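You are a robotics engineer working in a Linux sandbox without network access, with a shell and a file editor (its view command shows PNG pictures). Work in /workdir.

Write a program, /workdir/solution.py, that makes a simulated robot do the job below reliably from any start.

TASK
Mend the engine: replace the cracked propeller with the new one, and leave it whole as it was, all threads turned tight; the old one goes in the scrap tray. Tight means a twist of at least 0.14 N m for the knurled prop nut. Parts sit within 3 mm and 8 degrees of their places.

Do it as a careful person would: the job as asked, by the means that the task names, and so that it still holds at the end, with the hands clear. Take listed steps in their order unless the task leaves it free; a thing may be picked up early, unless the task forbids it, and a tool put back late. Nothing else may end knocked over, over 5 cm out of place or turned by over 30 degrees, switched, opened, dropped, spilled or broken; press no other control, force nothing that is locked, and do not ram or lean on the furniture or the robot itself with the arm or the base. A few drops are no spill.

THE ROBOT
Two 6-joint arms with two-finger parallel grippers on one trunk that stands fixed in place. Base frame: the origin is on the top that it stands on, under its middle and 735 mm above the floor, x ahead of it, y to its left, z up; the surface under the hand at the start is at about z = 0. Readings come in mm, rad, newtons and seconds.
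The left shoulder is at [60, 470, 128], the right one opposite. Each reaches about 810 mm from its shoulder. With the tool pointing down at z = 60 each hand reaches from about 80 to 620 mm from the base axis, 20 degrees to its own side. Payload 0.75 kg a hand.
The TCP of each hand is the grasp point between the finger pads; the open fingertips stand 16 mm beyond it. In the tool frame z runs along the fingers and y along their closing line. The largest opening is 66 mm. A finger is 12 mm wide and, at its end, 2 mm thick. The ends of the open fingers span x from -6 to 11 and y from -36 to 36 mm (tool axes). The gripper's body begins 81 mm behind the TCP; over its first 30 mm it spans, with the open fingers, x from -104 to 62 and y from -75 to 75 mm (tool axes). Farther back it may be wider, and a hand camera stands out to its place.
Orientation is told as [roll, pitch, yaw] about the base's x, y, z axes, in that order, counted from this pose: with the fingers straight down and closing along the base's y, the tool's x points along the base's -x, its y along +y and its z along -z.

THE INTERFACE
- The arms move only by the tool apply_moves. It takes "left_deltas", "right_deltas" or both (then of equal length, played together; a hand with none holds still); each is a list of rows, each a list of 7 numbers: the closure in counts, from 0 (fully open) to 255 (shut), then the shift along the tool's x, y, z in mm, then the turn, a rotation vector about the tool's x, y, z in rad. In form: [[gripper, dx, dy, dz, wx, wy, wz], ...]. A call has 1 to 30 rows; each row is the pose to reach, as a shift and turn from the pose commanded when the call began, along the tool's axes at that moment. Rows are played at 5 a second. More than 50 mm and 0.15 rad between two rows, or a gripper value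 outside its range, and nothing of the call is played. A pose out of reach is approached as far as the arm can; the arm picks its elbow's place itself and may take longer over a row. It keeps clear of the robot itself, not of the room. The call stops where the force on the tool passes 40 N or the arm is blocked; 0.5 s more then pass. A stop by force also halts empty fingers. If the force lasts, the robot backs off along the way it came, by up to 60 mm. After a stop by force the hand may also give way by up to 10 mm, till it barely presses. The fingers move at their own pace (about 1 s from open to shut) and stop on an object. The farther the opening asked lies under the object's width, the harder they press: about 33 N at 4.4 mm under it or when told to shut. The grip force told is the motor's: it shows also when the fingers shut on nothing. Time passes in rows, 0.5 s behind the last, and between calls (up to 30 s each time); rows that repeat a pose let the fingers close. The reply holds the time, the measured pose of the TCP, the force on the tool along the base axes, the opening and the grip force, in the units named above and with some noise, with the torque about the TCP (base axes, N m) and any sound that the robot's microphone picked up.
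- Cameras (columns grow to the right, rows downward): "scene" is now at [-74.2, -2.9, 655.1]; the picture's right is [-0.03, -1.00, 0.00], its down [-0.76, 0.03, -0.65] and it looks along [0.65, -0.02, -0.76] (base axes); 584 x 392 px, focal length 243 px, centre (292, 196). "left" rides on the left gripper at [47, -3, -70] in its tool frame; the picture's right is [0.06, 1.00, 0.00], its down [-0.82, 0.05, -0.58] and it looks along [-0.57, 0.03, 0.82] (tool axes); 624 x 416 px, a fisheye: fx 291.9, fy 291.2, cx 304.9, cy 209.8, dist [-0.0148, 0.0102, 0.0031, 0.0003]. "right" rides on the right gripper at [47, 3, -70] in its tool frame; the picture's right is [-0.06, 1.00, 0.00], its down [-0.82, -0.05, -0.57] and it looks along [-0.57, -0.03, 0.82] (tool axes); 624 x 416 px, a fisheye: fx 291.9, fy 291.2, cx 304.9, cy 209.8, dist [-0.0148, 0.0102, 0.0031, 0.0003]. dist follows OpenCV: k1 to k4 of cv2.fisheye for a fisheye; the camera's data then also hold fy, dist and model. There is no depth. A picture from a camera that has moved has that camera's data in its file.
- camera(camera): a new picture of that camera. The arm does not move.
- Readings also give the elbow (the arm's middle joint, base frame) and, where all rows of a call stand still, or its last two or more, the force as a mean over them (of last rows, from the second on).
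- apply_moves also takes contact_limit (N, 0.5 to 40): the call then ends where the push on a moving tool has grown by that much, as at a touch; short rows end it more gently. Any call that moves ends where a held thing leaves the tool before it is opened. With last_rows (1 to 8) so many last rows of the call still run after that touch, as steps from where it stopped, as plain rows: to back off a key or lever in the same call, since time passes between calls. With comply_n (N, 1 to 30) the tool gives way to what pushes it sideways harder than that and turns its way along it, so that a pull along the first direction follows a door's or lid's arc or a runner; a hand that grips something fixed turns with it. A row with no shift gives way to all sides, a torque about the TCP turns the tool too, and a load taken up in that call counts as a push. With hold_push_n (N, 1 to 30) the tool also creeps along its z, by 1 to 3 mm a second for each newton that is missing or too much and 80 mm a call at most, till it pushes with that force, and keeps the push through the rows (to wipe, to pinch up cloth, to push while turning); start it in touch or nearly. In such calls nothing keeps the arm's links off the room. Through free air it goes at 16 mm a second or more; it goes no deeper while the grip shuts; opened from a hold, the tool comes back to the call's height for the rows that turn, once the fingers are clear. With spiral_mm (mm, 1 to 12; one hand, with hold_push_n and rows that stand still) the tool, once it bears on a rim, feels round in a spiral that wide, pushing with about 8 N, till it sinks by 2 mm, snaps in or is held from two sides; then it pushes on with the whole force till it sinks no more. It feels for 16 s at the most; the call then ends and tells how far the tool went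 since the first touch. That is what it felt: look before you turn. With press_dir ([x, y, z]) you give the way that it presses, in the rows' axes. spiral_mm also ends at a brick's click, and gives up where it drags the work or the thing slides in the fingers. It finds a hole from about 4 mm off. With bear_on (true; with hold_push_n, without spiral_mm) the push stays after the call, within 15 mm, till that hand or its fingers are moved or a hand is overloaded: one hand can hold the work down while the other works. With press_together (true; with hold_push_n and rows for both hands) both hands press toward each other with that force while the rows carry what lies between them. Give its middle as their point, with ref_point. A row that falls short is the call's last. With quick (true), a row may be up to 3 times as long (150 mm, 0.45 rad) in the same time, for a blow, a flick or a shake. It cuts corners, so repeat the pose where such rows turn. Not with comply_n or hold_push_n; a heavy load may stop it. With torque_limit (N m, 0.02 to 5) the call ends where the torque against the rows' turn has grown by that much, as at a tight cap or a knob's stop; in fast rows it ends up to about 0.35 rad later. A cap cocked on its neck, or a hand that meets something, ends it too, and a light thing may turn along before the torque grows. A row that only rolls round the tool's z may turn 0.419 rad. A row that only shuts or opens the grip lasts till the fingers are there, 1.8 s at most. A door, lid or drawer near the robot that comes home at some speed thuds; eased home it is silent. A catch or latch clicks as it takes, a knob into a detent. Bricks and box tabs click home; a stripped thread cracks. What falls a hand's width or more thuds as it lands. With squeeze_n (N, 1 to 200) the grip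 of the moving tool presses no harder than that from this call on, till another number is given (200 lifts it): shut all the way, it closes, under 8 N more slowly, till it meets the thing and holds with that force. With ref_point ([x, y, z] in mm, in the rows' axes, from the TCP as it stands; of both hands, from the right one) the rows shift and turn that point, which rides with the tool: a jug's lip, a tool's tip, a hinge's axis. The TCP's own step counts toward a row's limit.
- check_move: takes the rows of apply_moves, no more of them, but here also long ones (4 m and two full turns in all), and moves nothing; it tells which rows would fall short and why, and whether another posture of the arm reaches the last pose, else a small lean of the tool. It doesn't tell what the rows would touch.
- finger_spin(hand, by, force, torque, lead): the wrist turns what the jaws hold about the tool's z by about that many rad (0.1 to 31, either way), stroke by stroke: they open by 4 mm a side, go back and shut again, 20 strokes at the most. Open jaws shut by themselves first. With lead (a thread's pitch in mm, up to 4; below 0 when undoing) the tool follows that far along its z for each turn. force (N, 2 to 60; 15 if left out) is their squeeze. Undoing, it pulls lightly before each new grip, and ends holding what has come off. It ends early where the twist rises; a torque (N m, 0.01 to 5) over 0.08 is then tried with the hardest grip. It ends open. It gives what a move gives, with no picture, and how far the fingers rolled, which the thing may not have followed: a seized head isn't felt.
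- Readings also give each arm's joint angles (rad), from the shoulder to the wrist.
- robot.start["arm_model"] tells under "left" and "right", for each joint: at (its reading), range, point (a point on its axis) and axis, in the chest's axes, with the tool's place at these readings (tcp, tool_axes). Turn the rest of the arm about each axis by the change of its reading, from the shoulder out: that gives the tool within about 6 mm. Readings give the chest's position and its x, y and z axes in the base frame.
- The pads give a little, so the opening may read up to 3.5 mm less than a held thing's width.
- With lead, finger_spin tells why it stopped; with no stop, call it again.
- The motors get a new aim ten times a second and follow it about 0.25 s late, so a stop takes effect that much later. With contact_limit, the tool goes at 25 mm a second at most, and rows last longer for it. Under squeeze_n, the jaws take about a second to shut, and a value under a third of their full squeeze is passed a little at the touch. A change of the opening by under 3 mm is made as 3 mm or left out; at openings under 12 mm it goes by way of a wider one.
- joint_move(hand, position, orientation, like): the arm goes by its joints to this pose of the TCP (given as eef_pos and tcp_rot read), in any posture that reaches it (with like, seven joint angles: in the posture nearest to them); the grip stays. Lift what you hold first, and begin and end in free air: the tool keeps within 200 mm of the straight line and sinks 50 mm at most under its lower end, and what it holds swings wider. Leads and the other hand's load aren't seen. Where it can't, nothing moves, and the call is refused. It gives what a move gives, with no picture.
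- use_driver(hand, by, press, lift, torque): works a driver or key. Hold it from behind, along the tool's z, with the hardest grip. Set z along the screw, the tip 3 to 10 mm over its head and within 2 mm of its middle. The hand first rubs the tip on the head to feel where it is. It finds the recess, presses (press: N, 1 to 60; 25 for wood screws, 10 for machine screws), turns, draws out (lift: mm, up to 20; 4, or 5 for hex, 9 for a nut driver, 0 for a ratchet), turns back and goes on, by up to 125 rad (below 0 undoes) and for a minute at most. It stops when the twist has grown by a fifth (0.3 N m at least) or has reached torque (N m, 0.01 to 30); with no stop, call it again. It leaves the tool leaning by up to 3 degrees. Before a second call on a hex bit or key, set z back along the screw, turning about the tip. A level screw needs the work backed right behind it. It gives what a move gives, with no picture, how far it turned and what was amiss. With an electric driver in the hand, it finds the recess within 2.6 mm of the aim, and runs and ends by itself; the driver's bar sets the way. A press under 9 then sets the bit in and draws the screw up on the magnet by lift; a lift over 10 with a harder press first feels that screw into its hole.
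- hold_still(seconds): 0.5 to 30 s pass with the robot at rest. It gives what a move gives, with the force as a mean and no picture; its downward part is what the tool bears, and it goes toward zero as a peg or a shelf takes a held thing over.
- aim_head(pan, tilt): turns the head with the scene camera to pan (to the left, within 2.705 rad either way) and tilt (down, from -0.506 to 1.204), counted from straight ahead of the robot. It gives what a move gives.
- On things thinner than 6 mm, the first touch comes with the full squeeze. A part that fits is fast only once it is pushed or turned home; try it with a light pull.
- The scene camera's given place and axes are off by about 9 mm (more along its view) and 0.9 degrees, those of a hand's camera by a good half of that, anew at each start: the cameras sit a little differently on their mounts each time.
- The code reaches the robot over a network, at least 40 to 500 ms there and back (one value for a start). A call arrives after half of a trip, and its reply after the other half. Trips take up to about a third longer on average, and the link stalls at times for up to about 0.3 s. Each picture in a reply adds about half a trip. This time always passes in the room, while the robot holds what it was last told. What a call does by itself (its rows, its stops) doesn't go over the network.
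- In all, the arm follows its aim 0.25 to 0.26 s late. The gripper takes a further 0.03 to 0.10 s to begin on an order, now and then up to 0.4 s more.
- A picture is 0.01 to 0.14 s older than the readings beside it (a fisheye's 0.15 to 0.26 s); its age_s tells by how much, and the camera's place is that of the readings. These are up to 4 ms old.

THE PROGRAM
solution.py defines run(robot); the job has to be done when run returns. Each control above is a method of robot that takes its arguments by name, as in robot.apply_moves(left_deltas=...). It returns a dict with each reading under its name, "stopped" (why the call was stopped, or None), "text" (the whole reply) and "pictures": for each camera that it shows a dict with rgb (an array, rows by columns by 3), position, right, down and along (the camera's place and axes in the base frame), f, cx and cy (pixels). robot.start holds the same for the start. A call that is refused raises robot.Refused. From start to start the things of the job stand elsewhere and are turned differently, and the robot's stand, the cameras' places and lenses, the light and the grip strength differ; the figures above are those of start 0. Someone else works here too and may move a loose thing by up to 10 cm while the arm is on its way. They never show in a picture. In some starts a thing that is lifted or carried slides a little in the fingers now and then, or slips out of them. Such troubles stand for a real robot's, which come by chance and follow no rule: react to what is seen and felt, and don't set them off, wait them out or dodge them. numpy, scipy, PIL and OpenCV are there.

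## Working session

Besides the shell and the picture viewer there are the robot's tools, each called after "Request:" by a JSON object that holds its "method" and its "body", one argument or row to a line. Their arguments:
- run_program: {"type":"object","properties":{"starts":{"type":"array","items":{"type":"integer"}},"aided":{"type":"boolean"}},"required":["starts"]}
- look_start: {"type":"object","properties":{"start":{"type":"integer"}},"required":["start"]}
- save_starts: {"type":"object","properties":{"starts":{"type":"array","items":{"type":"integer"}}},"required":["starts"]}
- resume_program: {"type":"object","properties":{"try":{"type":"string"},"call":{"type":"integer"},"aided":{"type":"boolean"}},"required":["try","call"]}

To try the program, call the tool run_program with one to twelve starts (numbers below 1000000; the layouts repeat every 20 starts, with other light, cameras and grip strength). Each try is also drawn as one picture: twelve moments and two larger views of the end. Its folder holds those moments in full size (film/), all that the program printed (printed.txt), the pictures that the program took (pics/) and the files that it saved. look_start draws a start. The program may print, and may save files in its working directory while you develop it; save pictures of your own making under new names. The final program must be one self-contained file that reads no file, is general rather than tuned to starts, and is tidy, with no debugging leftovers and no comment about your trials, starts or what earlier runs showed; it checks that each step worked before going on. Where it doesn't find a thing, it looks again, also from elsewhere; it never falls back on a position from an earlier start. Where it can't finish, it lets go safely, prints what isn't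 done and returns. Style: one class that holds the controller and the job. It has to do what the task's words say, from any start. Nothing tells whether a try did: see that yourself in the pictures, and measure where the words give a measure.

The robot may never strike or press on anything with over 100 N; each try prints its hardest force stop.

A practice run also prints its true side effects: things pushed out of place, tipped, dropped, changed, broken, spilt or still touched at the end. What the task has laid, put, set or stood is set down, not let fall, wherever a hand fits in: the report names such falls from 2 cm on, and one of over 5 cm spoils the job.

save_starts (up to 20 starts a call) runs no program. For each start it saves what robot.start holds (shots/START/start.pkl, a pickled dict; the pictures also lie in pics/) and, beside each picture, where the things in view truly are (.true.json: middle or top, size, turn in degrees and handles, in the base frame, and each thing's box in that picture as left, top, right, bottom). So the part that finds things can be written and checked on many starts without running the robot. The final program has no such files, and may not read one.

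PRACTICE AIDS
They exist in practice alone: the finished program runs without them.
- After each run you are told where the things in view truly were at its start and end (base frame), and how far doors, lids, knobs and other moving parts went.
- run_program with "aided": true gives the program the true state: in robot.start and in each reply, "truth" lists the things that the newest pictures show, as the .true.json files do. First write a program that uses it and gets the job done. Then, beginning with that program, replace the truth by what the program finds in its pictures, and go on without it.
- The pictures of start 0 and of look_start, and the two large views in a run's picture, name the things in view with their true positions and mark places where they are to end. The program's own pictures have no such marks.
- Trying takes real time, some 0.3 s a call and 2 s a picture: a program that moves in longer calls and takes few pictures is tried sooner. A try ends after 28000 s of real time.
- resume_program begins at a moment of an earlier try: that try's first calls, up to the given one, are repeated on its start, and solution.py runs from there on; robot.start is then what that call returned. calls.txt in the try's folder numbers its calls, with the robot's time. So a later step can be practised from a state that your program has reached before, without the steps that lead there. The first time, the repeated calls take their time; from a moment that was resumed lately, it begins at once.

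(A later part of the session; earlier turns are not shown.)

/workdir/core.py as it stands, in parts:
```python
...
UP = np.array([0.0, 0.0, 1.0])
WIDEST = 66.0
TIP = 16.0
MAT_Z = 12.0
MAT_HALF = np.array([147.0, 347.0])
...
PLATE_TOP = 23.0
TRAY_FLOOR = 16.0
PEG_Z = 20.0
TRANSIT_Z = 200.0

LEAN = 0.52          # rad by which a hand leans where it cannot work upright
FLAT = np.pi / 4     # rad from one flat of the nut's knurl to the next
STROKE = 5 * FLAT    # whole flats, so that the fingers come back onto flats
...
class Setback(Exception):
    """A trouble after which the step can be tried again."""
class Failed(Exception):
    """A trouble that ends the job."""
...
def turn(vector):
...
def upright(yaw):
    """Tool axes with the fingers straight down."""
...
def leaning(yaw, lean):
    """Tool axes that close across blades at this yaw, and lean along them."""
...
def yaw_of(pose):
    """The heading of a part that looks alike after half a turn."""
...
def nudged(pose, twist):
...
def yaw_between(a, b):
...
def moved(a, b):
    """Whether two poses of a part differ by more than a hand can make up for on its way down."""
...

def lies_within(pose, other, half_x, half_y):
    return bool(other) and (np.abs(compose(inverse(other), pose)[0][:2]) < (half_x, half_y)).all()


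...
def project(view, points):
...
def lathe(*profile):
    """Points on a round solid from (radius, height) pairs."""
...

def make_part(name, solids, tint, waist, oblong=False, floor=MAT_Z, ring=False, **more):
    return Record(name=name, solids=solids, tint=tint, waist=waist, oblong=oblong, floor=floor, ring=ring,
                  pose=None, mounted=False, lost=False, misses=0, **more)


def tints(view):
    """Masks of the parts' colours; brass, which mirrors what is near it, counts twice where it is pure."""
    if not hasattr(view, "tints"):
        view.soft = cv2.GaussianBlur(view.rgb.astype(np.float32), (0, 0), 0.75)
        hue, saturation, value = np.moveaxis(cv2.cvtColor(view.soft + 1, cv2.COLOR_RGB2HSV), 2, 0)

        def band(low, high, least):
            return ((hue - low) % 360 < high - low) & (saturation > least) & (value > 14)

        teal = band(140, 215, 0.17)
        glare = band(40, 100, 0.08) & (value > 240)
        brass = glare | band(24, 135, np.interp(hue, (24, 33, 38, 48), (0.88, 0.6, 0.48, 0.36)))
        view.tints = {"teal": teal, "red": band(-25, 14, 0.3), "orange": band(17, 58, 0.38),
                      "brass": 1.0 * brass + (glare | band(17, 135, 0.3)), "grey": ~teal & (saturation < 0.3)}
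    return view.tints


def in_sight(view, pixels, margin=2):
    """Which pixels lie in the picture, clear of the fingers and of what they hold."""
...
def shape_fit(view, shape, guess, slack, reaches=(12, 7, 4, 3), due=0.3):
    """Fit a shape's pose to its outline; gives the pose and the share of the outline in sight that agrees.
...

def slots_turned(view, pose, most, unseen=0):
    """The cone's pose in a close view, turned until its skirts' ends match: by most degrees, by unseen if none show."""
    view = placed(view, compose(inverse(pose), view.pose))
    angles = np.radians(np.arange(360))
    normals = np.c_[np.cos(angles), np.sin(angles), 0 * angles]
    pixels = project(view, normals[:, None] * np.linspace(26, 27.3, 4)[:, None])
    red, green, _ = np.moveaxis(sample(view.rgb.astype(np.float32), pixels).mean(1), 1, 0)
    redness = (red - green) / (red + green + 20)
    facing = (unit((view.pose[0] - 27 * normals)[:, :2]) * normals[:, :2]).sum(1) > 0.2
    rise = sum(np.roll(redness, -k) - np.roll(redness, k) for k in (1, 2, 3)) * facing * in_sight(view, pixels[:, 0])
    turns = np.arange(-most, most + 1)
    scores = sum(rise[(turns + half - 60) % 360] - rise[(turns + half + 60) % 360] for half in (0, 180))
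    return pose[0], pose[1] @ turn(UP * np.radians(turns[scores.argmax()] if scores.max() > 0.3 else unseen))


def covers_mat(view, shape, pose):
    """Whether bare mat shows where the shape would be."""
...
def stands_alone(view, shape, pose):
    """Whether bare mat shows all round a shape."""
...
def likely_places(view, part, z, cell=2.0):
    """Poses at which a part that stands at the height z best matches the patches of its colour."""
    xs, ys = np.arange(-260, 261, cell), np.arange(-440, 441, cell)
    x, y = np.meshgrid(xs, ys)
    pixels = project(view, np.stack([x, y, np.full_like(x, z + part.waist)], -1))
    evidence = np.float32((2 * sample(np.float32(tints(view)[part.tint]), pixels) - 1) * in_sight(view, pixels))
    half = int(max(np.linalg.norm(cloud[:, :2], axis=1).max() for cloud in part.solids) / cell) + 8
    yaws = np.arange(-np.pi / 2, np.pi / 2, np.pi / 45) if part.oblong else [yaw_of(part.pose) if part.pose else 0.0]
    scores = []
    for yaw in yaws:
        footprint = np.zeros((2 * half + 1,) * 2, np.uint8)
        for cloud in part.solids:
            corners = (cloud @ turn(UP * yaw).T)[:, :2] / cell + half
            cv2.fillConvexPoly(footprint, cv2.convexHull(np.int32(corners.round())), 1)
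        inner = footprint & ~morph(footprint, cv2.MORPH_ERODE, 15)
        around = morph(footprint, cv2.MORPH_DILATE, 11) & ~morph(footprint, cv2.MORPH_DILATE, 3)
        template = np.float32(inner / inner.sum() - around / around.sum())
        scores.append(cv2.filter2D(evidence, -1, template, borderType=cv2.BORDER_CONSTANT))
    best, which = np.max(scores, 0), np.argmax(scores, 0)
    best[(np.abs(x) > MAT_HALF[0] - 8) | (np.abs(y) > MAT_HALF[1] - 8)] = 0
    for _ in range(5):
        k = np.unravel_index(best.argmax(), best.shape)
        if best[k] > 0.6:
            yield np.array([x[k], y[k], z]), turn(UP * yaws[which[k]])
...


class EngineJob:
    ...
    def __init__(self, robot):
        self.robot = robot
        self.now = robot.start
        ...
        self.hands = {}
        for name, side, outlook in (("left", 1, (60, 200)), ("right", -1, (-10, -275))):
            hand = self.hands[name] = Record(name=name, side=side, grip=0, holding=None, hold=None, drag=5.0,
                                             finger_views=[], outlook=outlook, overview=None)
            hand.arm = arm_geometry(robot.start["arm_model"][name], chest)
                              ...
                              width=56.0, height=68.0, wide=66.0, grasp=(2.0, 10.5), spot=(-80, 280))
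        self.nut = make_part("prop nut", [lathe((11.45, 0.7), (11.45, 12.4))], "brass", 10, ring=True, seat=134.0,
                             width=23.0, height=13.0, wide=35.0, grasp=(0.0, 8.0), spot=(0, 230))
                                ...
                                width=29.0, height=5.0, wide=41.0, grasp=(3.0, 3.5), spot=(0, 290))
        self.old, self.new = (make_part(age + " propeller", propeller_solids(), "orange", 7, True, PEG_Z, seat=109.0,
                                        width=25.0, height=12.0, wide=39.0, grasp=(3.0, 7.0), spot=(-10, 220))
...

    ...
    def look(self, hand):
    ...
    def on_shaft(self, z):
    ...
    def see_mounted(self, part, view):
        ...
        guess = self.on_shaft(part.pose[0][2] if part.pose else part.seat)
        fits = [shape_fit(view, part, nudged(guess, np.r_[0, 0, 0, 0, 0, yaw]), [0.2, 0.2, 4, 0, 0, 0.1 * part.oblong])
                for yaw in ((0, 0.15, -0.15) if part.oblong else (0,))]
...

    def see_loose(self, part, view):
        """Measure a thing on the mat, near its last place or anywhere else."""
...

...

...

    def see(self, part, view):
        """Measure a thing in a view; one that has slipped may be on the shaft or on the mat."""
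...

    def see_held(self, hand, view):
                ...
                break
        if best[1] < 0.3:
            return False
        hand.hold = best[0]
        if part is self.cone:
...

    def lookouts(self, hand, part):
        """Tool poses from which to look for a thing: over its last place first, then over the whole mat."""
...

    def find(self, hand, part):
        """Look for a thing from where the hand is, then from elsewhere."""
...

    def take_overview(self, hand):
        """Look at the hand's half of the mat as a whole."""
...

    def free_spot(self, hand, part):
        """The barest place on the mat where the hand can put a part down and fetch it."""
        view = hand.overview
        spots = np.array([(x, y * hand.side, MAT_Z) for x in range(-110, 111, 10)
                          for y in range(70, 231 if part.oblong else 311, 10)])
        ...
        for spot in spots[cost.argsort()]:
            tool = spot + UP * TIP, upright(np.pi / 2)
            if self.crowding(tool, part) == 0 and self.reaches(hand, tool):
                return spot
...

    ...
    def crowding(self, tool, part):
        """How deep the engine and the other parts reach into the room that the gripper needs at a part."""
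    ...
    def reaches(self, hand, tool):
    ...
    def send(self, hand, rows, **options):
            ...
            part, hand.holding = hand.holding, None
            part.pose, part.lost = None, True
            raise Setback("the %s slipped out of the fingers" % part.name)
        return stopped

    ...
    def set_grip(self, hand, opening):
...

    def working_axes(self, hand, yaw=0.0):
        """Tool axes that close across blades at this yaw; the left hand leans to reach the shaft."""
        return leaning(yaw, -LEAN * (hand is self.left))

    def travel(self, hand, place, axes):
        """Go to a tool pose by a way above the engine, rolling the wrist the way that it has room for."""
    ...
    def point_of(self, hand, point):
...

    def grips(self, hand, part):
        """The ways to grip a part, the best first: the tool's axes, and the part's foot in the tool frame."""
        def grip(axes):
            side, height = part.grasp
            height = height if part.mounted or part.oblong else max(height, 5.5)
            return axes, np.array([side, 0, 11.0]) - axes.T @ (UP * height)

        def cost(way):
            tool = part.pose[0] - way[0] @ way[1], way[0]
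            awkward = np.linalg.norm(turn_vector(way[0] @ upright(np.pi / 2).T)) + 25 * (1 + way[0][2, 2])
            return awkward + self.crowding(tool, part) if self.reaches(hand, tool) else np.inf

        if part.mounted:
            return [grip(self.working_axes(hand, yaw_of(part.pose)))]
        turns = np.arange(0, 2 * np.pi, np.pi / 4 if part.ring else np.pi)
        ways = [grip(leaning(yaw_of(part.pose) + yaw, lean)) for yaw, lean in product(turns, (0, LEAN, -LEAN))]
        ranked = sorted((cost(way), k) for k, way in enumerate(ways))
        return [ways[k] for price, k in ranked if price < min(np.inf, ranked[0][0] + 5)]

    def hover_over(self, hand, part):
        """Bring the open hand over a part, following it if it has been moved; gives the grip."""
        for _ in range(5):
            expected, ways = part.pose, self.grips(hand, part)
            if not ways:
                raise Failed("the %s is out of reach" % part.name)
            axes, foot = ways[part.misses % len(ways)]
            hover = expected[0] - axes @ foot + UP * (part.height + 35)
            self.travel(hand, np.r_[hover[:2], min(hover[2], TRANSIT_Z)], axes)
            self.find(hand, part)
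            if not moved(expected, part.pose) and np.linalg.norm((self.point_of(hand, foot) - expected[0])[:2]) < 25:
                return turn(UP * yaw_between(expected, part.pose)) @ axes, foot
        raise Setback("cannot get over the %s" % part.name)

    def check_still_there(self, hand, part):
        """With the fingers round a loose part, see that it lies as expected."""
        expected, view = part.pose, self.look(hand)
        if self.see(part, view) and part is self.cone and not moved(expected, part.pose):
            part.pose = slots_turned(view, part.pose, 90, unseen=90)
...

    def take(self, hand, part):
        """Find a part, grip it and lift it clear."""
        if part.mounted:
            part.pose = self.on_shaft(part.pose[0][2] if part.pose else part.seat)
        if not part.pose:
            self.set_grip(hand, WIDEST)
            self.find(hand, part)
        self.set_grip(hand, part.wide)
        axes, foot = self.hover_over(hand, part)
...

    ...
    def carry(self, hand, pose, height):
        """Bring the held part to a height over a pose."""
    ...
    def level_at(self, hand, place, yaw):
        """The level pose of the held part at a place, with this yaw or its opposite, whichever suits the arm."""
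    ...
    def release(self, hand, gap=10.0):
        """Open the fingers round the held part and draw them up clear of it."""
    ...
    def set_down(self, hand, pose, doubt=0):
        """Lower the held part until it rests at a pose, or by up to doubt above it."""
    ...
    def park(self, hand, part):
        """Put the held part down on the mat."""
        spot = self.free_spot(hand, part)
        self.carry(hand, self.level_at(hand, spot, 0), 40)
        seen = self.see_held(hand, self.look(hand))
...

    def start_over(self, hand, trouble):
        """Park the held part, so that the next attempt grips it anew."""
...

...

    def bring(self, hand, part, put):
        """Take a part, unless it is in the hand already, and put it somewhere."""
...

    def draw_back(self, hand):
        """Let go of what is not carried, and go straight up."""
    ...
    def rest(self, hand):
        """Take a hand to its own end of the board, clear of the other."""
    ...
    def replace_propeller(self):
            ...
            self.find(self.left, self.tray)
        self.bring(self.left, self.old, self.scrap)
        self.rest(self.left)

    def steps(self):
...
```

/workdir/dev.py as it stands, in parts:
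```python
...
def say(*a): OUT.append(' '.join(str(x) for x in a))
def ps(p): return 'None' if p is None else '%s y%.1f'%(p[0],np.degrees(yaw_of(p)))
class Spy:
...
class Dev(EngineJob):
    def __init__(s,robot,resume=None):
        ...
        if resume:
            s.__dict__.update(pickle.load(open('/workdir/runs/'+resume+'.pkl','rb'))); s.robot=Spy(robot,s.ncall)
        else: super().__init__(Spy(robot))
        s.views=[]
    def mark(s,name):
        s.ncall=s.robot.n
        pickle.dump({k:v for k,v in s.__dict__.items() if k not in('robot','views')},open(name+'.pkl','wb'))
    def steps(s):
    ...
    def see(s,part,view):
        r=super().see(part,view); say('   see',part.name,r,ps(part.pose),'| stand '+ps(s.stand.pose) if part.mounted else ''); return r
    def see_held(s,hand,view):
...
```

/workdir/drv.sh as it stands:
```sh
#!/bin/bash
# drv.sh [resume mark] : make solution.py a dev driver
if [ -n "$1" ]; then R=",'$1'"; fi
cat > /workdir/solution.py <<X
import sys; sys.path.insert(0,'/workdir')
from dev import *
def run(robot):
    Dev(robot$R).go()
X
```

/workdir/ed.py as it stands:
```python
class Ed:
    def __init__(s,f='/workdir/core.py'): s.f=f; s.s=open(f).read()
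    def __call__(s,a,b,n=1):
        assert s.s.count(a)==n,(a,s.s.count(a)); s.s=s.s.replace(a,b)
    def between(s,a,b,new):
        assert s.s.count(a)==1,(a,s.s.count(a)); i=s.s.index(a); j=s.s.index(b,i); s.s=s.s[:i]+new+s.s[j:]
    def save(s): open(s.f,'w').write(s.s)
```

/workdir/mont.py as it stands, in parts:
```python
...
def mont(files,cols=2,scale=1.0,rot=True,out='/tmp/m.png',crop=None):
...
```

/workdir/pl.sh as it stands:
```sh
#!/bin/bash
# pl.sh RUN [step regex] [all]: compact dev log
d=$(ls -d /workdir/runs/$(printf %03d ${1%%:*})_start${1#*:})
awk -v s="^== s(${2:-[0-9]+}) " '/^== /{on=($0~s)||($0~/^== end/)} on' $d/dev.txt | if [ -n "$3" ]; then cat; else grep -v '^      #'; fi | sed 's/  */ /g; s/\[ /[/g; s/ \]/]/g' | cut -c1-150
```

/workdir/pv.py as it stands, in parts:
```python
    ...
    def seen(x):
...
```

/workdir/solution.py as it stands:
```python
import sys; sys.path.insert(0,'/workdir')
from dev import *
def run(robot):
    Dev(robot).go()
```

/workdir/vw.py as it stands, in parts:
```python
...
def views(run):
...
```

```bash
cd /workdir && cat > t38.py <<'X'
from vw import *
ims=[]
for run,i,c in (('51:239',53,(87,-185,23)),('51:239',65,(87,-185,23)),('51:239',52,(87,-185,23)),('51:236',58,(30,-255,23)),('51:236',59,(30,-255,23)),('51:233',59,(-34,-314,23)),('51:236',50,(0,-240,18)),('51:236',57,(30,-255,23))):
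    v=views(run)[i]; p=project(v,np.array(c,float)); h=int(np.clip(30*292/np.linalg.norm(v.pose[0]-c),25,80))
    im=cv2.getRectSubPix(v.rgb,(2*h,2*h),tuple(map(float,p)))[::-1,::-1,::-1]
    im=cv2.resize(np.ascontiguousarray(im),(340,340),interpolation=cv2.INTER_CUBIC); cv2.putText(im,'%s/%d'%(run,i),(3,16),0,0.6,(0,255,255),2); ims.append(im)
mont(ims,4)
X
python3 t38.py; ./pl.sh 51:233 '7' all | grep -v 'stops so far' | awk '/view62/{c++} c' | grep -E 'TRUE.*nut|held|see prop|SETB|RESY|lower|view|!!' | cut -c1-105 | head -60
```

```text
 view62 #600 r sure True sur [0.5 0. 0.3] tool [59.9 -199.6 243.9]
 see prop nut False [-31.8 -315.3 12.] y0.0 
 view63 #602 r sure True sur [-0.3 -0.1 0.1] tool [-68.8 -260.2 243.7]
 see prop nut True [-35.7 -313.5 12.] y0.0 
 view64 #605 r sure True sur [0.1 -0.1 0.] tool [-33. -312.3 83.6]
 see prop nut True [-35.9 -312.6 12.] y0.0 
 lower True [-36.9 -312.6 11.9] goal [-35.9 -312.6 12.] drag 3.3
 view65 #619 r sure True sur [0.4 0.1 0.6] tool [-36.5 -312.5 31.4]
 see prop nut False [-35.9 -312.6 12.] y0.0 
 TRUE #622 knurled prop nut [-39. -317. 9. -6. 91.]
 TRUE #623 knurled prop nut [-36. -316. 13. -6. 91.]
 TRUE #624 knurled prop nut [-35. -315. 18. -5. 90.]
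 TRUE #625 knurled prop nut [-36. -315. 23. -5. 91.]
 view66 #626 r sure True sur [-0. -0. -0.2] tool [-38. -312.9 46.5]
 held [1.7 -0.4 13.9] world [-36.7 -313.8 32.6] y44.8 tilt [16.1 -15.7] 
 TRUE #627 knurled prop nut [-39. -316. 170. -6. 91.]
 TRUE #628 knurled prop nut [-44. -314. 170. 238. 90.]
 TRUE #629 knurled prop nut [-45. -6. 176. 158. 75.]
 view67 #630 r sure True sur [0.4 0.1 0.1] tool [-44.7 -12.2 199.4]
 held [-9.6 0.2 36.1] world [-44.4 -7.1 162.3] y0.7 tilt [-0.4 -4.2] 
 TRUE #631 knurled prop nut [-42. -4. 176. 157. 77.]
 TRUE #632 knurled prop nut [-42. -2. 176. 157. 77.]
 TRUE #633 knurled prop nut [-42. 0. 176. 156. 78.]
 TRUE #634 knurled prop nut [-42. 0. 174. 156. 78.]
 TRUE #636 knurled prop nut [-42. 2. 172. 156. 78.]
 TRUE #638 knurled prop nut [-41. 2. 170. 156. 78.]
 TRUE #639 knurled prop nut [-42. 2. 167. 156. 78.]
 TRUE #640 knurled prop nut [-42. 1. 164. 156. 78.]
 lower True [-41. -2.3 150.] goal [-41.4 -2.6 151.] drag 3.1
 view68 #641 r sure True sur [0.2 0.2 0.1] tool [-40.9 -4.6 187.4]
 held [-9.7 0.2 38.8] world [-40.8 -1.4 147.6] y0.4 tilt [-0.2 -1.9] 
 SETBACK the right hand is off its mark
 TRUE #642 knurled prop nut [-45. -3. 161. 206. 103.]
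 TRUE #643 knurled prop nut [-45. -5. 173. -81. 90.]
 view69 #644 r sure True sur [-0.3 1. 0.4] tool [-41.6 -2. 196.9]
 held [-13.6 0.1 41.1] world [-38.4 7.4 154.8] y-39.7 tilt [-13. -22.6] 
 SETBACK the right hand is off its mark
 TRUE #645 knurled prop nut [-45. 1. 157. 184. 86.]
 TRUE #646 knurled prop nut [-42. -4. 161. 152. 88.]
 SETBACK the prop nut slipped out of the fingers
 TRUE #647 knurled prop nut [-249. -149. -5. 135. 90.]
 view70 #649 r sure True sur [-0.2 -1.2 -0.2] tool [-46.4 -12.9 184.5]
 see prop nut False None 
 view71 #652 r sure True sur [-0.5 -0.1 -0.4] tool [-104.5 -126.1 215.5]
 see prop nut False None 
 RESYNC? right 79.1
 view72 #654 r sure True sur [-0.5 -0.1 -0.4] tool [60.3 -199.6 247.3]
 see prop nut False None 
 view73 #656 r sure True sur [0.3 0. 0.1] tool [-66.4 -258.1 244.5]
 see prop nut False None 
 view74 #658 r sure True sur [-0.4 0.6 0.3] tool [-40.4 -98.3 248.4]
 see prop nut False None 
 view75 #660 r sure True sur [0.1 0.2 0.2] tool [-36.3 -244.8 243.8]
 see prop nut False None 
```

View /tmp/m.png

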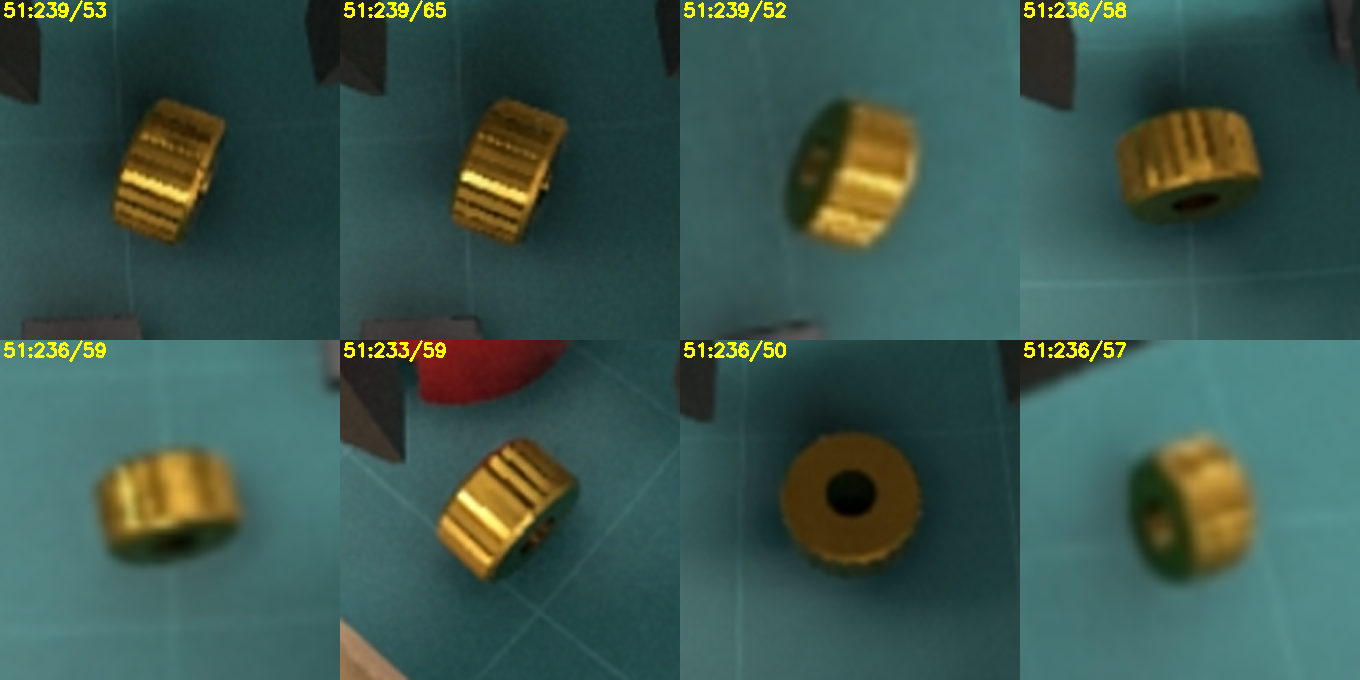

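```bash
cd /workdir
cat > t39.py <<'X'
from vw import *
import glob,time
up=make_part('n',[lathe((11.45,0.7),(11.45,12.4))],'brass',10)
side=make_part('n',[lathe((11.45,-5.85),(11.45,5.85))[:,[0,2,1]]+[0,0,11]],'brass',11,True)
def both(v,xy,z=12):
    a=shape_fit(v,up,(np.r_[xy,z],np.eye(3)),[8,8,0,0,0,0])
    b=max((shape_fit(v,side,(np.r_[xy,z],turn(UP*y)),[8,8,0,0,0,0.4]) for y in np.arange(4)*np.pi/4),key=lambda f:f[1])
    return a,b
def show(run,ids,xy,z=12):
    V=views(run)
    for i in ids:
        v=V[i]
        if not in_sight(v,project(v,np.r_[xy,z+8][None]),15)[0]: continue
        t=time.time(); a,b=both(v,xy,z)
        print(run,i,'d%.0f'%np.linalg.norm(v.pose[0]-np.r_[xy,z]),'up %.2f'%a[1],a[0][0][:2],'side %.2f'%b[1],ps(b[0]),'%.2fs'%(time.time()-t))
if __name__=='__main__':
    show('51:239',[52,53,54,55,56,65,66],(87,-185))
    show('51:236',range(53,61),(30,-255))
    show('51:233',range(53,66),(-34,-314))
    show('51:233',range(70,76),(-249,-149),0)
    print('upright')
    for s in (228,229,230,232,233,236):
        V=views('51:%d'%s); t=open('runs/051_start%d/dev.txt'%s).read()
        ids=[int(m.group(1)) for m in re.finditer(r'view(\d+) .*\n   see prop nut True \[\s*\S+\s+-2[34]\S+\s+12',t)][:3]
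        show('51:%d'%s,ids,(0,-240))
X
python3 t39.py
```

```text
51:239 52 d331 up 0.53 [  87.7 -184.9] side 0.80 [  87.1 -185.3   12. ] y65.4 0.08s
51:239 53 d149 up 0.35 [  87.8 -184. ] side 0.80 [  86.9 -185.2   12. ] y65.0 0.10s
51:239 54 d287 up 0.37 [  90.1 -186.4] side 0.70 [  86.6 -185.2   12. ] y68.2 0.08s
51:239 55 d319 up 0.60 [  87.6 -185. ] side 0.83 [  86.9 -185.3   12. ] y64.9 0.08s
51:239 56 d151 up 0.36 [  87.7 -184. ] side 0.71 [  87.1 -185.    12. ] y64.8 0.10s
51:239 65 d150 up 0.42 [  87.4 -184. ] side 0.76 [  86.9 -185.1   12. ] y65.9 0.10s
51:239 66 d104 up 0.35 [  88.9 -183.3] side 0.74 [  87.2 -184.9   12. ] y64.4 0.12s
51:236 53 d260 up 0.37 [  30.8 -257.6] side 0.80 [  29.9 -254.1   12. ] y12.9 0.08s
51:236 55 d304 up 0.17 [  31.1 -256.5] side 0.67 [  29.7 -254.7   12. ] y9.4 0.07s
51:236 56 d322 up 0.27 [  31.8 -255.9] side 0.73 [  30.3 -254.2   12. ] y12.8 0.07s
51:236 57 d362 up 0.60 [  31.5 -256.9] side 0.73 [  29.6 -254.8   12. ] y9.5 0.07s
51:236 58 d151 up 0.25 [  30.1 -254.5] side 0.96 [  29.7 -254.8   12. ] y8.9 0.10s
51:236 59 d290 up 0.53 [  30.2 -255.8] side 0.87 [  29.9 -254.9   12. ] y9.8 0.08s
51:236 60 d149 up 0.34 [  30.3 -254.6] side 0.77 [  29.9 -254.5   12. ] y7.7 0.10s
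51:233 56 d309 up 0.33 [ -34.5 -314.2] side 0.67 [ -32.7 -314.    12. ] y89.6 0.08s
51:233 57 d386 up 0.30 [ -32.2 -317.7] side 0.67 [ -33.6 -313.4   12. ] y89.7 0.07s
51:233 58 d321 up 0.43 [ -31.7 -315.3] side 0.70 [ -33.3 -314.2   12. ] y83.4 0.07s
51:233 59 d157 up 0.37 [ -33.7 -312.8] side 0.90 [ -33.8 -314.    12. ] y86.1 0.10s
51:233 60 d294 up 0.27 [ -37.6 -313. ] side 0.63 [ -33.5 -312.2   12. ] y88.2 0.07s
51:233 63 d311 up 0.50 [ -35.8 -313.6] side 0.63 [ -32.6 -313.6   12. ] y-89.3 0.07s
51:233 64 d156 up 0.35 [ -34.1 -312.6] side 0.79 [ -34.  -313.8   12. ] y86.9 0.10s
51:233 65 d108 up 0.28 [ -34.5 -312.1] side 0.71 [ -34.3 -313.9   12. ] y88.7 0.12s
51:233 72 d451 up 0.57 [-253.3 -148.1] side 0.57 [-249.3 -149.9    0. ] y42.0 0.07s
51:233 73 d398 up 0.67 [-251.6 -147.2] side 0.67 [-249.1 -149.6    0. ] y47.8 0.07s
upright
51:228 26 d110 up 0.96 [   0.1 -240. ] side 0.41 [   0.2 -241.2   12. ] y0.9 0.13s
51:228 50 d143 up 0.84 [   0.1 -239.9] side 0.35 [   0.1 -239.9   12. ] y-30.8 0.11s
51:228 51 d96 up 0.90 [  -0. -240.] side 0.34 [   0.4 -242.    12. ] y-41.9 0.14s
51:229 26 d119 up 0.94 [   1.  -240.3] side 0.46 [   0.9 -241.1   12. ] y6.0 0.12s
51:229 50 d148 up 0.89 [   1.1 -240.3] side 0.38 [   1.  -240.4   12. ] y-41.1 0.11s
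51:229 51 d103 up 0.91 [   0.9 -240.2] side 0.38 [   0.8 -242.5   12. ] y-2.3 0.13s
51:230 26 d118 up 0.96 [  -0.2 -239.8] side 0.40 [  -0.2 -240.6   12. ] y9.8 0.12s
51:230 50 d147 up 0.89 [  -0.3 -239.7] side 0.40 [  -0.2 -239.8   12. ] y-1.4 0.11s
51:230 51 d100 up 0.94 [  -0.2 -239.7] side 0.41 [   0.1 -242.5   12. ] y1.1 0.14s
51:232 26 d119 up 0.96 [  -0.4 -240.3] side 0.37 [  -0.3 -240.8   12. ] y-0.9 0.12s
51:232 50 d149 up 0.94 [  -0.3 -240.1] side 0.38 [  -0.3 -240.5   12. ] y1.0 0.11s
51:232 51 d101 up 0.99 [  -0.3 -240.3] side 0.33 [  -0.4 -242.8   12. ] y-1.3 0.14s
51:233 26 d126 up 0.95 [   0.1 -240.9] side 0.48 [  -0.2 -241.8   12. ] y9.8 0.12s
51:233 50 d156 up 0.84 [   0.  -240.9] side 0.42 [   0.1 -241.    12. ] y-1.7 0.10s
51:233 51 d109 up 0.91 [  -0.  -240.8] side 0.35 [   0.  -243.1   12. ] y-53.3 0.13s
51:236 26 d117 up 0.93 [   0.3 -239.6] side 0.38 [   0.4 -240.7   12. ] y8.3 0.13s
51:236 50 d147 up 0.85 [   0.2 -239.5] side 0.40 [   0.2 -240.2   12. ] y2.7 0.11s
51:236 51 d101 up 0.91 [   0.2 -239.6] side 0.41 [   0.1 -242.5   12. ] y-0.6 0.14s
```

```bash
cd /workdir && cp core.py core_v11.py && python3 - <<'X'
from ed import *
rep=Ed()
rep('''def lies_within(pose, other, half_x, half_y):''','''def turned(pose, yaw):
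    return pose[0], turn(UP * yaw) @ pose[1]


def lies_within(pose, other, half_x, half_y):''')
rep.between('''def make_part(name''','''def tints(view):''','''def nut_postures():
    """The nut's shape and grip when it stands, and when it lies on its side with its axis along y."""
    body = lathe((11.45, 0.7), (11.45, 12.4))
    on_side = (body - body.mean(0))[:, [0, 2, 1]] + UP * NUT_RADIUS
    return (dict(fallen=False, solids=[body], oblong=False, ring=True, height=13.0, grasp=(0.0, 8.0)),
            dict(fallen=True, solids=[on_side], oblong=True, ring=False, height=22.0, grasp=(2.0, NUT_RADIUS)))


def make_part(name, solids, tint, waist, oblong=False, floor=MAT_Z, **more):
    part = Record(name=name, solids=solids, tint=tint, waist=waist, oblong=oblong, floor=floor, ring=False, rolls=False,
                  postures=({},), fallen=False, pose=None, mounted=False, lost=False, misses=0)
    vars(part).update(more)
    vars(part).update(part.postures[0])
    return part


def in_posture(part, posture):
    return Record(**{**vars(part), **posture})


def give_up_on(part):
    """Forget where and how a part lies, so that it is looked for anew."""
    vars(part).update(part.postures[0], pose=None, lost=True)


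''')
rep("PEG_Z = 20.0\nTRANSIT_Z = 200.0\n\n","PEG_Z = 20.0\nTRANSIT_Z = 200.0\n\nNUT_RADIUS = 11.0\n")
rep('''def slots_turned(view''','''def loose_fit(view, part, guess, due):
    """Fit a loose part in each of its postures; gives the best one's pose, its support and the posture."""
    fits = []
    for posture in part.postures:
        shape = in_posture(part, posture)
        slack = [8, 8, 4 * (part.floor > MAT_Z), 0, 0, 0.4 if shape.fallen else 0.08 * shape.oblong]
        for yaw in np.arange(4 if shape.fallen else 1) * np.pi / 4:
            fits.append((*shape_fit(view, shape, turned(guess, yaw), slack, due=due), posture))
    return max(fits, key=lambda fit: fit[1])


def slots_turned(view''')
rep("xs, ys = np.arange(-260, 261, cell), np.arange(-440, 441, cell)","xs, ys = (np.arange(-half, half, cell) for half in MAT_HALF + (200 if part.rolls else 110))")
rep('''    best[(np.abs(x) > MAT_HALF[0] - 8) | (np.abs(y) > MAT_HALF[1] - 8)] = 0
    for _ in range(5):''','''    if not part.rolls:
        best[(np.abs(x) > MAT_HALF[0] - 8) | (np.abs(y) > MAT_HALF[1] - 8)] = 0
    for _ in range(8 if part.rolls else 5):''')
rep.between('''        self.nut = make_part("prop nut"''','''        self.old, self.new = ''','''        self.nut = make_part("prop nut", None, "brass", 10, postures=nut_postures(), rolls=True, seat=134.0,
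                             width=23.0, wide=35.0, spot=(0, 230))
        self.washer = make_part("washer", [lathe((14.25, 0), (14.25, 5))], "red", 5, ring=True, rolls=True, seat=121.0,
                                width=29.0, height=5.0, wide=41.0, grasp=(3.0, 3.5), spot=(0, 290))
''')
rep("fits = [shape_fit(view, part, nudged(guess, np.r_[0, 0, 0, 0, 0, yaw]), [0.2, 0.2, 4, 0, 0, 0.1 * part.oblong])","fits = [shape_fit(view, part, turned(guess, yaw), [0.2, 0.2, 4, 0, 0, 0.1 * part.oblong])")
rep.between('''    def see_loose(self, part, view):''','''    def see(self, part, view):''','''    def grounded(self, view, part, guess):
        """A guess moved along the line of sight onto the engine's base plate, the board or the table."""
        ray = guess[0] + UP * part.waist - view.pose[0]
        on_plate, on_board, on_table = ((guess[0] + ray * (z - guess[0][2]) / ray[2], guess[1])
                                        for z in (PLATE_TOP, MAT_Z, 0.0))
        if lies_within(on_plate, self.stand.pose, 55, 75):
            return on_plate
        return on_board if (np.abs(on_board[0][:2]) < MAT_HALF + 3).all() else on_table

    def see_loose(self, part, view):
        """Measure a thing that lies about, near its last place or anywhere else."""
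        twin = self.old if part is self.new else self.new if part is self.old else None

        def fit(guess, due):
            guess = self.grounded(view, part, guess) if part.rolls else guess
            pose, support, posture = loose_fit(view, part, guess, due)
            wrong = covers_mat(view, part, pose) if part is self.tray else twin and lies_within(pose, twin.pose, 20, 90)
            alone = support > 0.4 and stands_alone(view, in_posture(part, posture), pose)
            return 0 if wrong else support + 0.25 * alone, pose, posture

        score, pose, posture = fit(part.pose, 0.3) if part.pose else (0, None, None)
        if score < 0.5:
            fits = (fit(guess, 0.75) for guess in likely_places(view, in_posture(part, part.postures[0]), part.floor))
            score, pose, posture = max(fits, key=lambda found: found[0], default=(0, None, None))
            if score < 0.65:
                return False
        vars(part).update(posture, pose=pose)
        return True

''')
rep('''        if best[1] < 0.3:
            return False
        hand.hold = best[0]''','''        if best[1] < 0.3 or best[0][0][2] > TIP + part.height:
            return False
        hand.hold = best[0]''')
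rep.between('''    def find(self, hand, part):''','''    def take_overview(self, hand):''','''    def look_for(self, hand, part):
        """Look for a thing from where the hand is, then from elsewhere; true once it is seen."""
        if self.see(part, self.look(hand)):
            return True
        for place, axes in self.lookouts(hand, part):
            self.travel(hand, place, axes)
            if self.see(part, self.look(hand)):
                return True
        return False

    def find(self, hand, part):
        if not self.look_for(hand, part):
            raise Failed("the %s is not to be seen" % part.name)

''')
rep('''    def free_spot(self, hand, part):
        """The barest place on the mat where the hand can put a part down and fetch it."""
        view = hand.overview
''','''    def free_spot(self, hand, part, axes):
        """The barest place on the mat where the hand, with these axes, can put a part down."""
        if not hand.overview:
            self.take_overview(hand)
        view = hand.overview
''')
rep('''            tool = spot + UP * TIP, upright(np.pi / 2)
''','''            tool = spot - axes[:, 2] * TIP, axes
''')
rep('''            part.pose, part.lost = None, True
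            raise Setback("the %s slipped''','''            give_up_on(part)
            raise Setback("the %s slipped''')
rep.between('''    def grips(self, hand, part):''','''    def check_still_there''','''    def grips(self, hand, part):
        """The ways to grip a part, the best first: the tool's axes, and the part's foot in the tool frame."""
        def grip(yaw, lean):
            axes, (side, height) = leaning(yaw, lean), part.grasp
            height = height if part.mounted or part.oblong else max(height, 5.5)
            return axes, np.array([side, 0, 11.0]) - axes.T @ (UP * height)

        def cost(yaw, lean):
            axes, foot = grip(yaw, lean)
            tool = part.pose[0] - axes @ foot, axes
            awkward = np.arccos(np.cos(yaw)) + 7 * abs(lean - hand.lean)
            return awkward + self.crowding(tool, part) if self.reaches(hand, tool) else np.inf

        if part.mounted:
            return [grip(yaw_of(part.pose), hand.lean)]
        yaws = yaw_of(part.pose) + np.arange(0, 2 * np.pi, np.pi / 4 if part.ring else np.pi)
        ranked = sorted((cost(*way), way) for way in product(yaws, (-LEAN,) if part.fallen else (0, LEAN, -LEAN)))
        return [grip(*way) for price, way in ranked if price < min(np.inf, ranked[0][0] + 5)]

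    def hover_over(self, hand, part):
        """Bring the open hand over a part, following it if it has been moved; gives the grip."""
        for _ in range(5):
            expected, fallen, ways = part.pose, part.fallen, self.grips(hand, part)
            if not ways:
                break
            axes, foot = ways[part.misses % len(ways)]
            hover = expected[0] - axes @ foot + UP * (part.height + 35)
            self.travel(hand, np.r_[hover[:2], min(hover[2], TRANSIT_Z)], axes)
            if not self.look_for(hand, part):
                give_up_on(part)
                break
            over = np.linalg.norm((self.point_of(hand, foot) - expected[0])[:2]) < 25
            if over and part.fallen == fallen and not moved(expected, part.pose):
                return turn(UP * yaw_between(expected, part.pose)) @ axes, foot
        raise Setback("cannot get over the %s" % part.name)

''')
rep('''        """Find a part, grip it and lift it clear."""
        if part.mounted:
            part.pose = self.on_shaft(part.pose[0][2] if part.pose else part.seat)
        if not part.pose:
            self.set_grip(hand, WIDEST)
            self.find(hand, part)
''','''        """Grip a part and lift it clear."""
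        if part.mounted:
            part.pose = self.on_shaft(part.pose[0][2] if part.pose else part.seat)
''')
rep('''        spot = self.free_spot(hand, part)
        self.carry(hand, self.level_at(hand, spot, 0), 40)''','''        spot = self.free_spot(hand, part, self.level_at(hand, np.zeros(3), 0)[1] @ hand.hold[1].T)
        self.carry(hand, self.level_at(hand, spot, 0), 40)''')
rep('''    def start_over(self, hand, trouble):''','''    def stand_up(self, hand, nut):
        """Tip the nut, gripped on its side, most of the way upright, and let it settle on the mat."""
        tool = leaning(np.pi * (hand is self.left), LEAN)
        spot, axes = self.free_spot(hand, nut, tool), tool @ hand.hold[1]
        tipped = spot + (UP - axes @ UP) * NUT_RADIUS, axes
        self.carry(hand, tipped, 40)
        self.set_down(hand, tipped, 8)
        self.release(hand)
        vars(nut).update(nut.postures[0], pose=(spot, np.eye(3)))

    def start_over(self, hand, trouble):''')
rep.between('''    def bring(self, hand, part, put):''','''    def draw_back(self, hand):''','''    def hand_for(self, usual, part):
        """The hand that is to bring a part: the usual one, unless the part lies where only the other gets at it."""
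        hands = sorted(self.hands.values(), key=lambda hand: (hand.holding is not part, hand is not usual))
        for hand, other in (hands, hands[::-1]):
            self.rest(other)
            if hand.holding or part.mounted:
                return hand
            if not part.pose:
                self.set_grip(hand, WIDEST)
                self.look_for(hand, part)
            if part.pose and self.grips(hand, part):
                return hand
        raise Failed("the %s is %s" % (part.name, "out of reach" if part.pose else "not to be seen"))

    def bring(self, usual, part, put):
        """Take a part, unless it is in a hand already, and put it somewhere."""
        hand = self.hand_for(usual, part)
        if not hand.holding:
            self.take(hand, part)
        if part.fallen:
            self.stand_up(hand, part)
            raise Setback("the %s had to be stood up" % part.name)
        put(hand, part)
        if hand is self.left:
            self.rest(hand)

''')
rep('''        self.bring(self.left, self.old, self.scrap)
        self.rest(self.left)
''','''        self.bring(self.left, self.old, self.scrap)
''')
rep('''        for name, side, outlook in (("left", 1, (60, 200)), ("right", -1, (-10, -275))):
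            hand = self.hands[name] = Record(name=name, side=side, grip=0, holding=None, hold=None, drag=5.0,
                                             finger_views=[], outlook=outlook, overview=None)''','''        for name, side, lean, outlook in (("left", 1, -LEAN, (60, 200)), ("right", -1, 0.0, (-10, -275))):
            hand = self.hands[name] = Record(name=name, side=side, lean=lean, grip=0, holding=None, hold=None, drag=5.0,
                                             finger_views=[], outlook=outlook, overview=None)''')
rep('''    def working_axes(self, hand, yaw=0.0):
        """Tool axes that close across blades at this yaw; the left hand leans to reach the shaft."""
        return leaning(yaw, -LEAN * (hand is self.left))''','''    def working_axes(self, hand):
        """Tool axes that close across the blades; the left hand leans to reach the shaft."""
        return leaning(0, hand.lean)''')
rep.save()
X
grep -n 'working_axes(hand, ' core.py; awk 'length>120' core.py
python3 - <<'X'
s=open('/workdir/dev.py').read()
s=s.replace("""s.robot=Spy(robot,s.ncall)
""","""s.robot=Spy(robot,s.ncall)
            if not hasattr(s.left,'lean'):
                s.left.lean,s.right.lean=-LEAN,0.0
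                for p in s.parts+[s.stand,s.tray,s.backplate]: vars(p).update(postures=({},),fallen=False,rolls=p is s.nut or p is s.washer)
                s.nut.postures=nut_postures()
""")
s=s.replace("say('   see',part.name,r,ps(part.pose),","say('   see',part.name,r,ps(part.pose),'FALLEN'*part.fallen,")
open('/workdir/dev.py','w').write(s)
X
./drv.sh 051_start239/s7
```

```text
(no output)
```

Request:
{"method": "resume_program", "body": {
  "try": "051_start239",
  "call": 518,
  "aided": true
}}

```text
start 239: the program ran to its end; ended at 1064 s after 265 calls; force stops 0; side effects: none; picture: runs/052_start239/film.png
truly, at the start (base frame, mm): engine stand middle [328.0, -20.0, 77.0], turned -90.0 degrees; new propeller middle [440.0, -240.0, 26.0], turned -90.0 degrees; spinner cone middle [330.0, -20.0, 140.0], turned -90.0 degrees; cracked propeller middle [330.0, -20.0, 115.0], turned -90.0 degrees; scrap tray top [460.0, 185.0, 16.0], turned -90.0 degrees; teal project board middle [370.0, -20.0, 14.0], turned -90.0 degrees; scrap tray middle [460.0, 185.0, 23.0], turned -90.0 degrees; engine leaflet middle [643.0, -20.0, 133.0], turned -90.0 degrees
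truly, at the end (base frame, mm): engine stand middle [326.0, -21.0, 77.0], turned -90.0 degrees; new propeller middle [328.0, -21.0, 115.0], turned -103.0 degrees; prop washer middle [329.0, -22.0, 124.0], turned -15.0 degrees; knurled prop nut middle [327.0, -21.0, 133.0], turned 47.0 degrees; spinner cone middle [289.0, -300.0, 46.0], turned -90.0 degrees; cracked propeller middle [456.0, 187.0, 22.0], turned -90.0 degrees; scrap tray top [454.0, 187.0, 16.0], turned -90.0 degrees; teal project board middle [370.0, -20.0, 14.0], turned -90.0 degrees; scrap tray middle [454.0, 187.0, 23.0], turned -90.0 degrees; engine leaflet middle [643.0, -20.0, 133.0], turned -90.0 degrees
Trying again: the prop nut had to be stood up
Stopped: the nut does not get tight. Not done: tighten the nut; put the spinner cone on; take the hands away.
```

```bash
cd /workdir && ./pl.sh 52:239 '7' | grep -v 'stops so far' | awk '/TRUE.*nut/{t++; if(t%3) next} {print}' | cut -c1-110 | head -60
```

```text
== s7 #518 t622 put the nut on
 TRUE #519 engine stand [-44. -1. 12. 0. 0.]
 TRUE #519 new propeller [-42. -1. 109. 1. 0.]
 TRUE #519 prop washer [-42. -1. 121. 1. 0.]
 TRUE #519 spinner cone [-81. -280. 12. 0. 0.]
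 TRUE #519 cracked propeller [87. 207. 16. 0. 0.]
 TRUE #519 scrap tray [84. 207. 12. 0. 0.]
 view0 #524 r sure True sur [0.2 0.1 0.1] tool [-0.2 -238.1 81.9]
 see prop nut False [-1.1 -240.4 12.] y-0.3 
 view1 #527 r sure True sur [0.6 -0.3 -0.1] tool [0.8 -283.2 216.4]
 see prop nut False [-1.1 -240.4 12.] y-0.3 
 view2 #529 r sure True sur [-0.2 -0. 0.4] tool [-33.1 -131.8 244.6]
 see prop nut True [86.9 -185.1 12.] y63.5 FALLEN 
 view3 #532 r sure True sur [0.3 0. -1.2] tool [92.8 -187.6 87.5]
 see prop nut True [87.6 -185.3 12.] y61.8 FALLEN 
 lower True [87.9 -185.5 11.4] goal [87.6 -185.3 12.] drag 2.9
 view4 #547 r sure True sur [-0.8 0.4 0.] tool [93.3 -188.5 31.1]
 see prop nut True [87.5 -185.2 12.] y62.6 FALLEN 
 TRUE #552 knurled prop nut [86. -187. 14. -28. 89.]
 view5 #556 r sure True sur [0.1 -0.2 -0.1] tool [93.7 -187.8 48.5]
 held [0.4 -0.4 14.6] world [86.9 -184.5 36.1] y61.6 tilt [2. -0.8] 
 TRUE #557 knurled prop nut [89. -184. 175. -28. 90.]
 TRUE #560 knurled prop nut [21. -222. 51. 109. 150.]
 TRUE #563 knurled prop nut [20. -223. 33. 109. 150.]
 TRUE #566 knurled prop nut [21. -225. 25. 109. 150.]
 TRUE #570 knurled prop nut [19. -225. 16. 109. 150.]
 lower False [20.8 -220.4 19.5] goal [20.1 -220.7 14.1] drag 3.1
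 TRUE #578 knurled prop nut [21. -227. 12. 112. 180.]
 SETBACK the prop nut had to be stood up
 view6 #601 r sure True sur [0.3 -0.3 0.6] tool [21.3 -228.5 85.]
 see prop nut True [21.2 -227.2 12.] y-0.0 
 lower True [21.1 -227.5 12.4] goal [21.2 -227.2 12.] drag 2.8
 view7 #615 r sure True sur [-0.3 0.6 -0.1] tool [20.7 -226.9 31.3]
 see prop nut True [21.2 -227.1 12.] y-0.0 
 TRUE #620 knurled prop nut [19. -228. 19. 112. 179.]
 view8 #623 r sure True sur [0.1 -0.3 0.2] tool [20.7 -227.4 47.7]
 held [-0. -0.1 19.] world [20.8 -227.4 28.7] y45.2 tilt [0.1 0.8] 
 TRUE #624 knurled prop nut [20. -227. 168. 112. 178.]
 view9 #626 r sure True sur [0.2 -0.1 -0.3] tool [-42.5 -1.1 200.4]
 see engine True [-41.2 -1. 12.] y0.3 
 held [-0.2 0.1 19.] world [-42.5 -0.8 181.4] y0.2 tilt [0.3 -2.] 
 TRUE #628 knurled prop nut [-40. 0. 171. 67. 179.]
 TRUE #632 knurled prop nut [-40. 0. 158. 67. 178.]
 lower True [-41.4 -0.4 151.6] goal [-41.2 -1. 151.] drag 3.4
 view10 #634 r sure True sur [0.1 -0. 0.4] tool [-41.4 0.1 171.]
 held [-0. 0. 18.9] world [-41.2 -0.5 152.1] y0.0 tilt [-0. 1.1] 
 see engine True [-41.3 -1.1 12.] y0.6 
 lower False [-42.2 0.5 142.2] goal [-41.3 -1.1 131.] drag 3.4
 view11 #639 r sure True sur [-0.1 -0.2 0.] tool [-42.5 0.6 161.]
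 held [0.1 0. 18.8] world [-42.3 0.2 142.2] y0.3 tilt [-0.3 1.] 
 see engine True [-41.3 -1.1 12.] y0.7 
 FEEL
 TRUE #640 knurled prop nut [-41. -1. 135. 67. 179.]
 lower True [-41.7 -1.2 131.1] goal [-41.3 -1.1 131.] drag 3.4
 view12 #643 r sure True sur [0.1 -0.2 0.] tool [-41.7 -1.3 150.]
 held [0.1 -0. 18.8] world [-41.6 -1.5 131.2] y0.4 tilt [-0.2 -0.3] 
 see engine True [-41.5 -1.2 12.] y0.8 
 view13 #648 r sure True sur [-0. 0.5 -0.2] tool [-42. -2.5 172.5]
 see prop nut True [-41.3 -1.5 125.9] y0.7 | stand [-41.5 -1.2 12.] y0.7
== end #783 t1064 real 624
```

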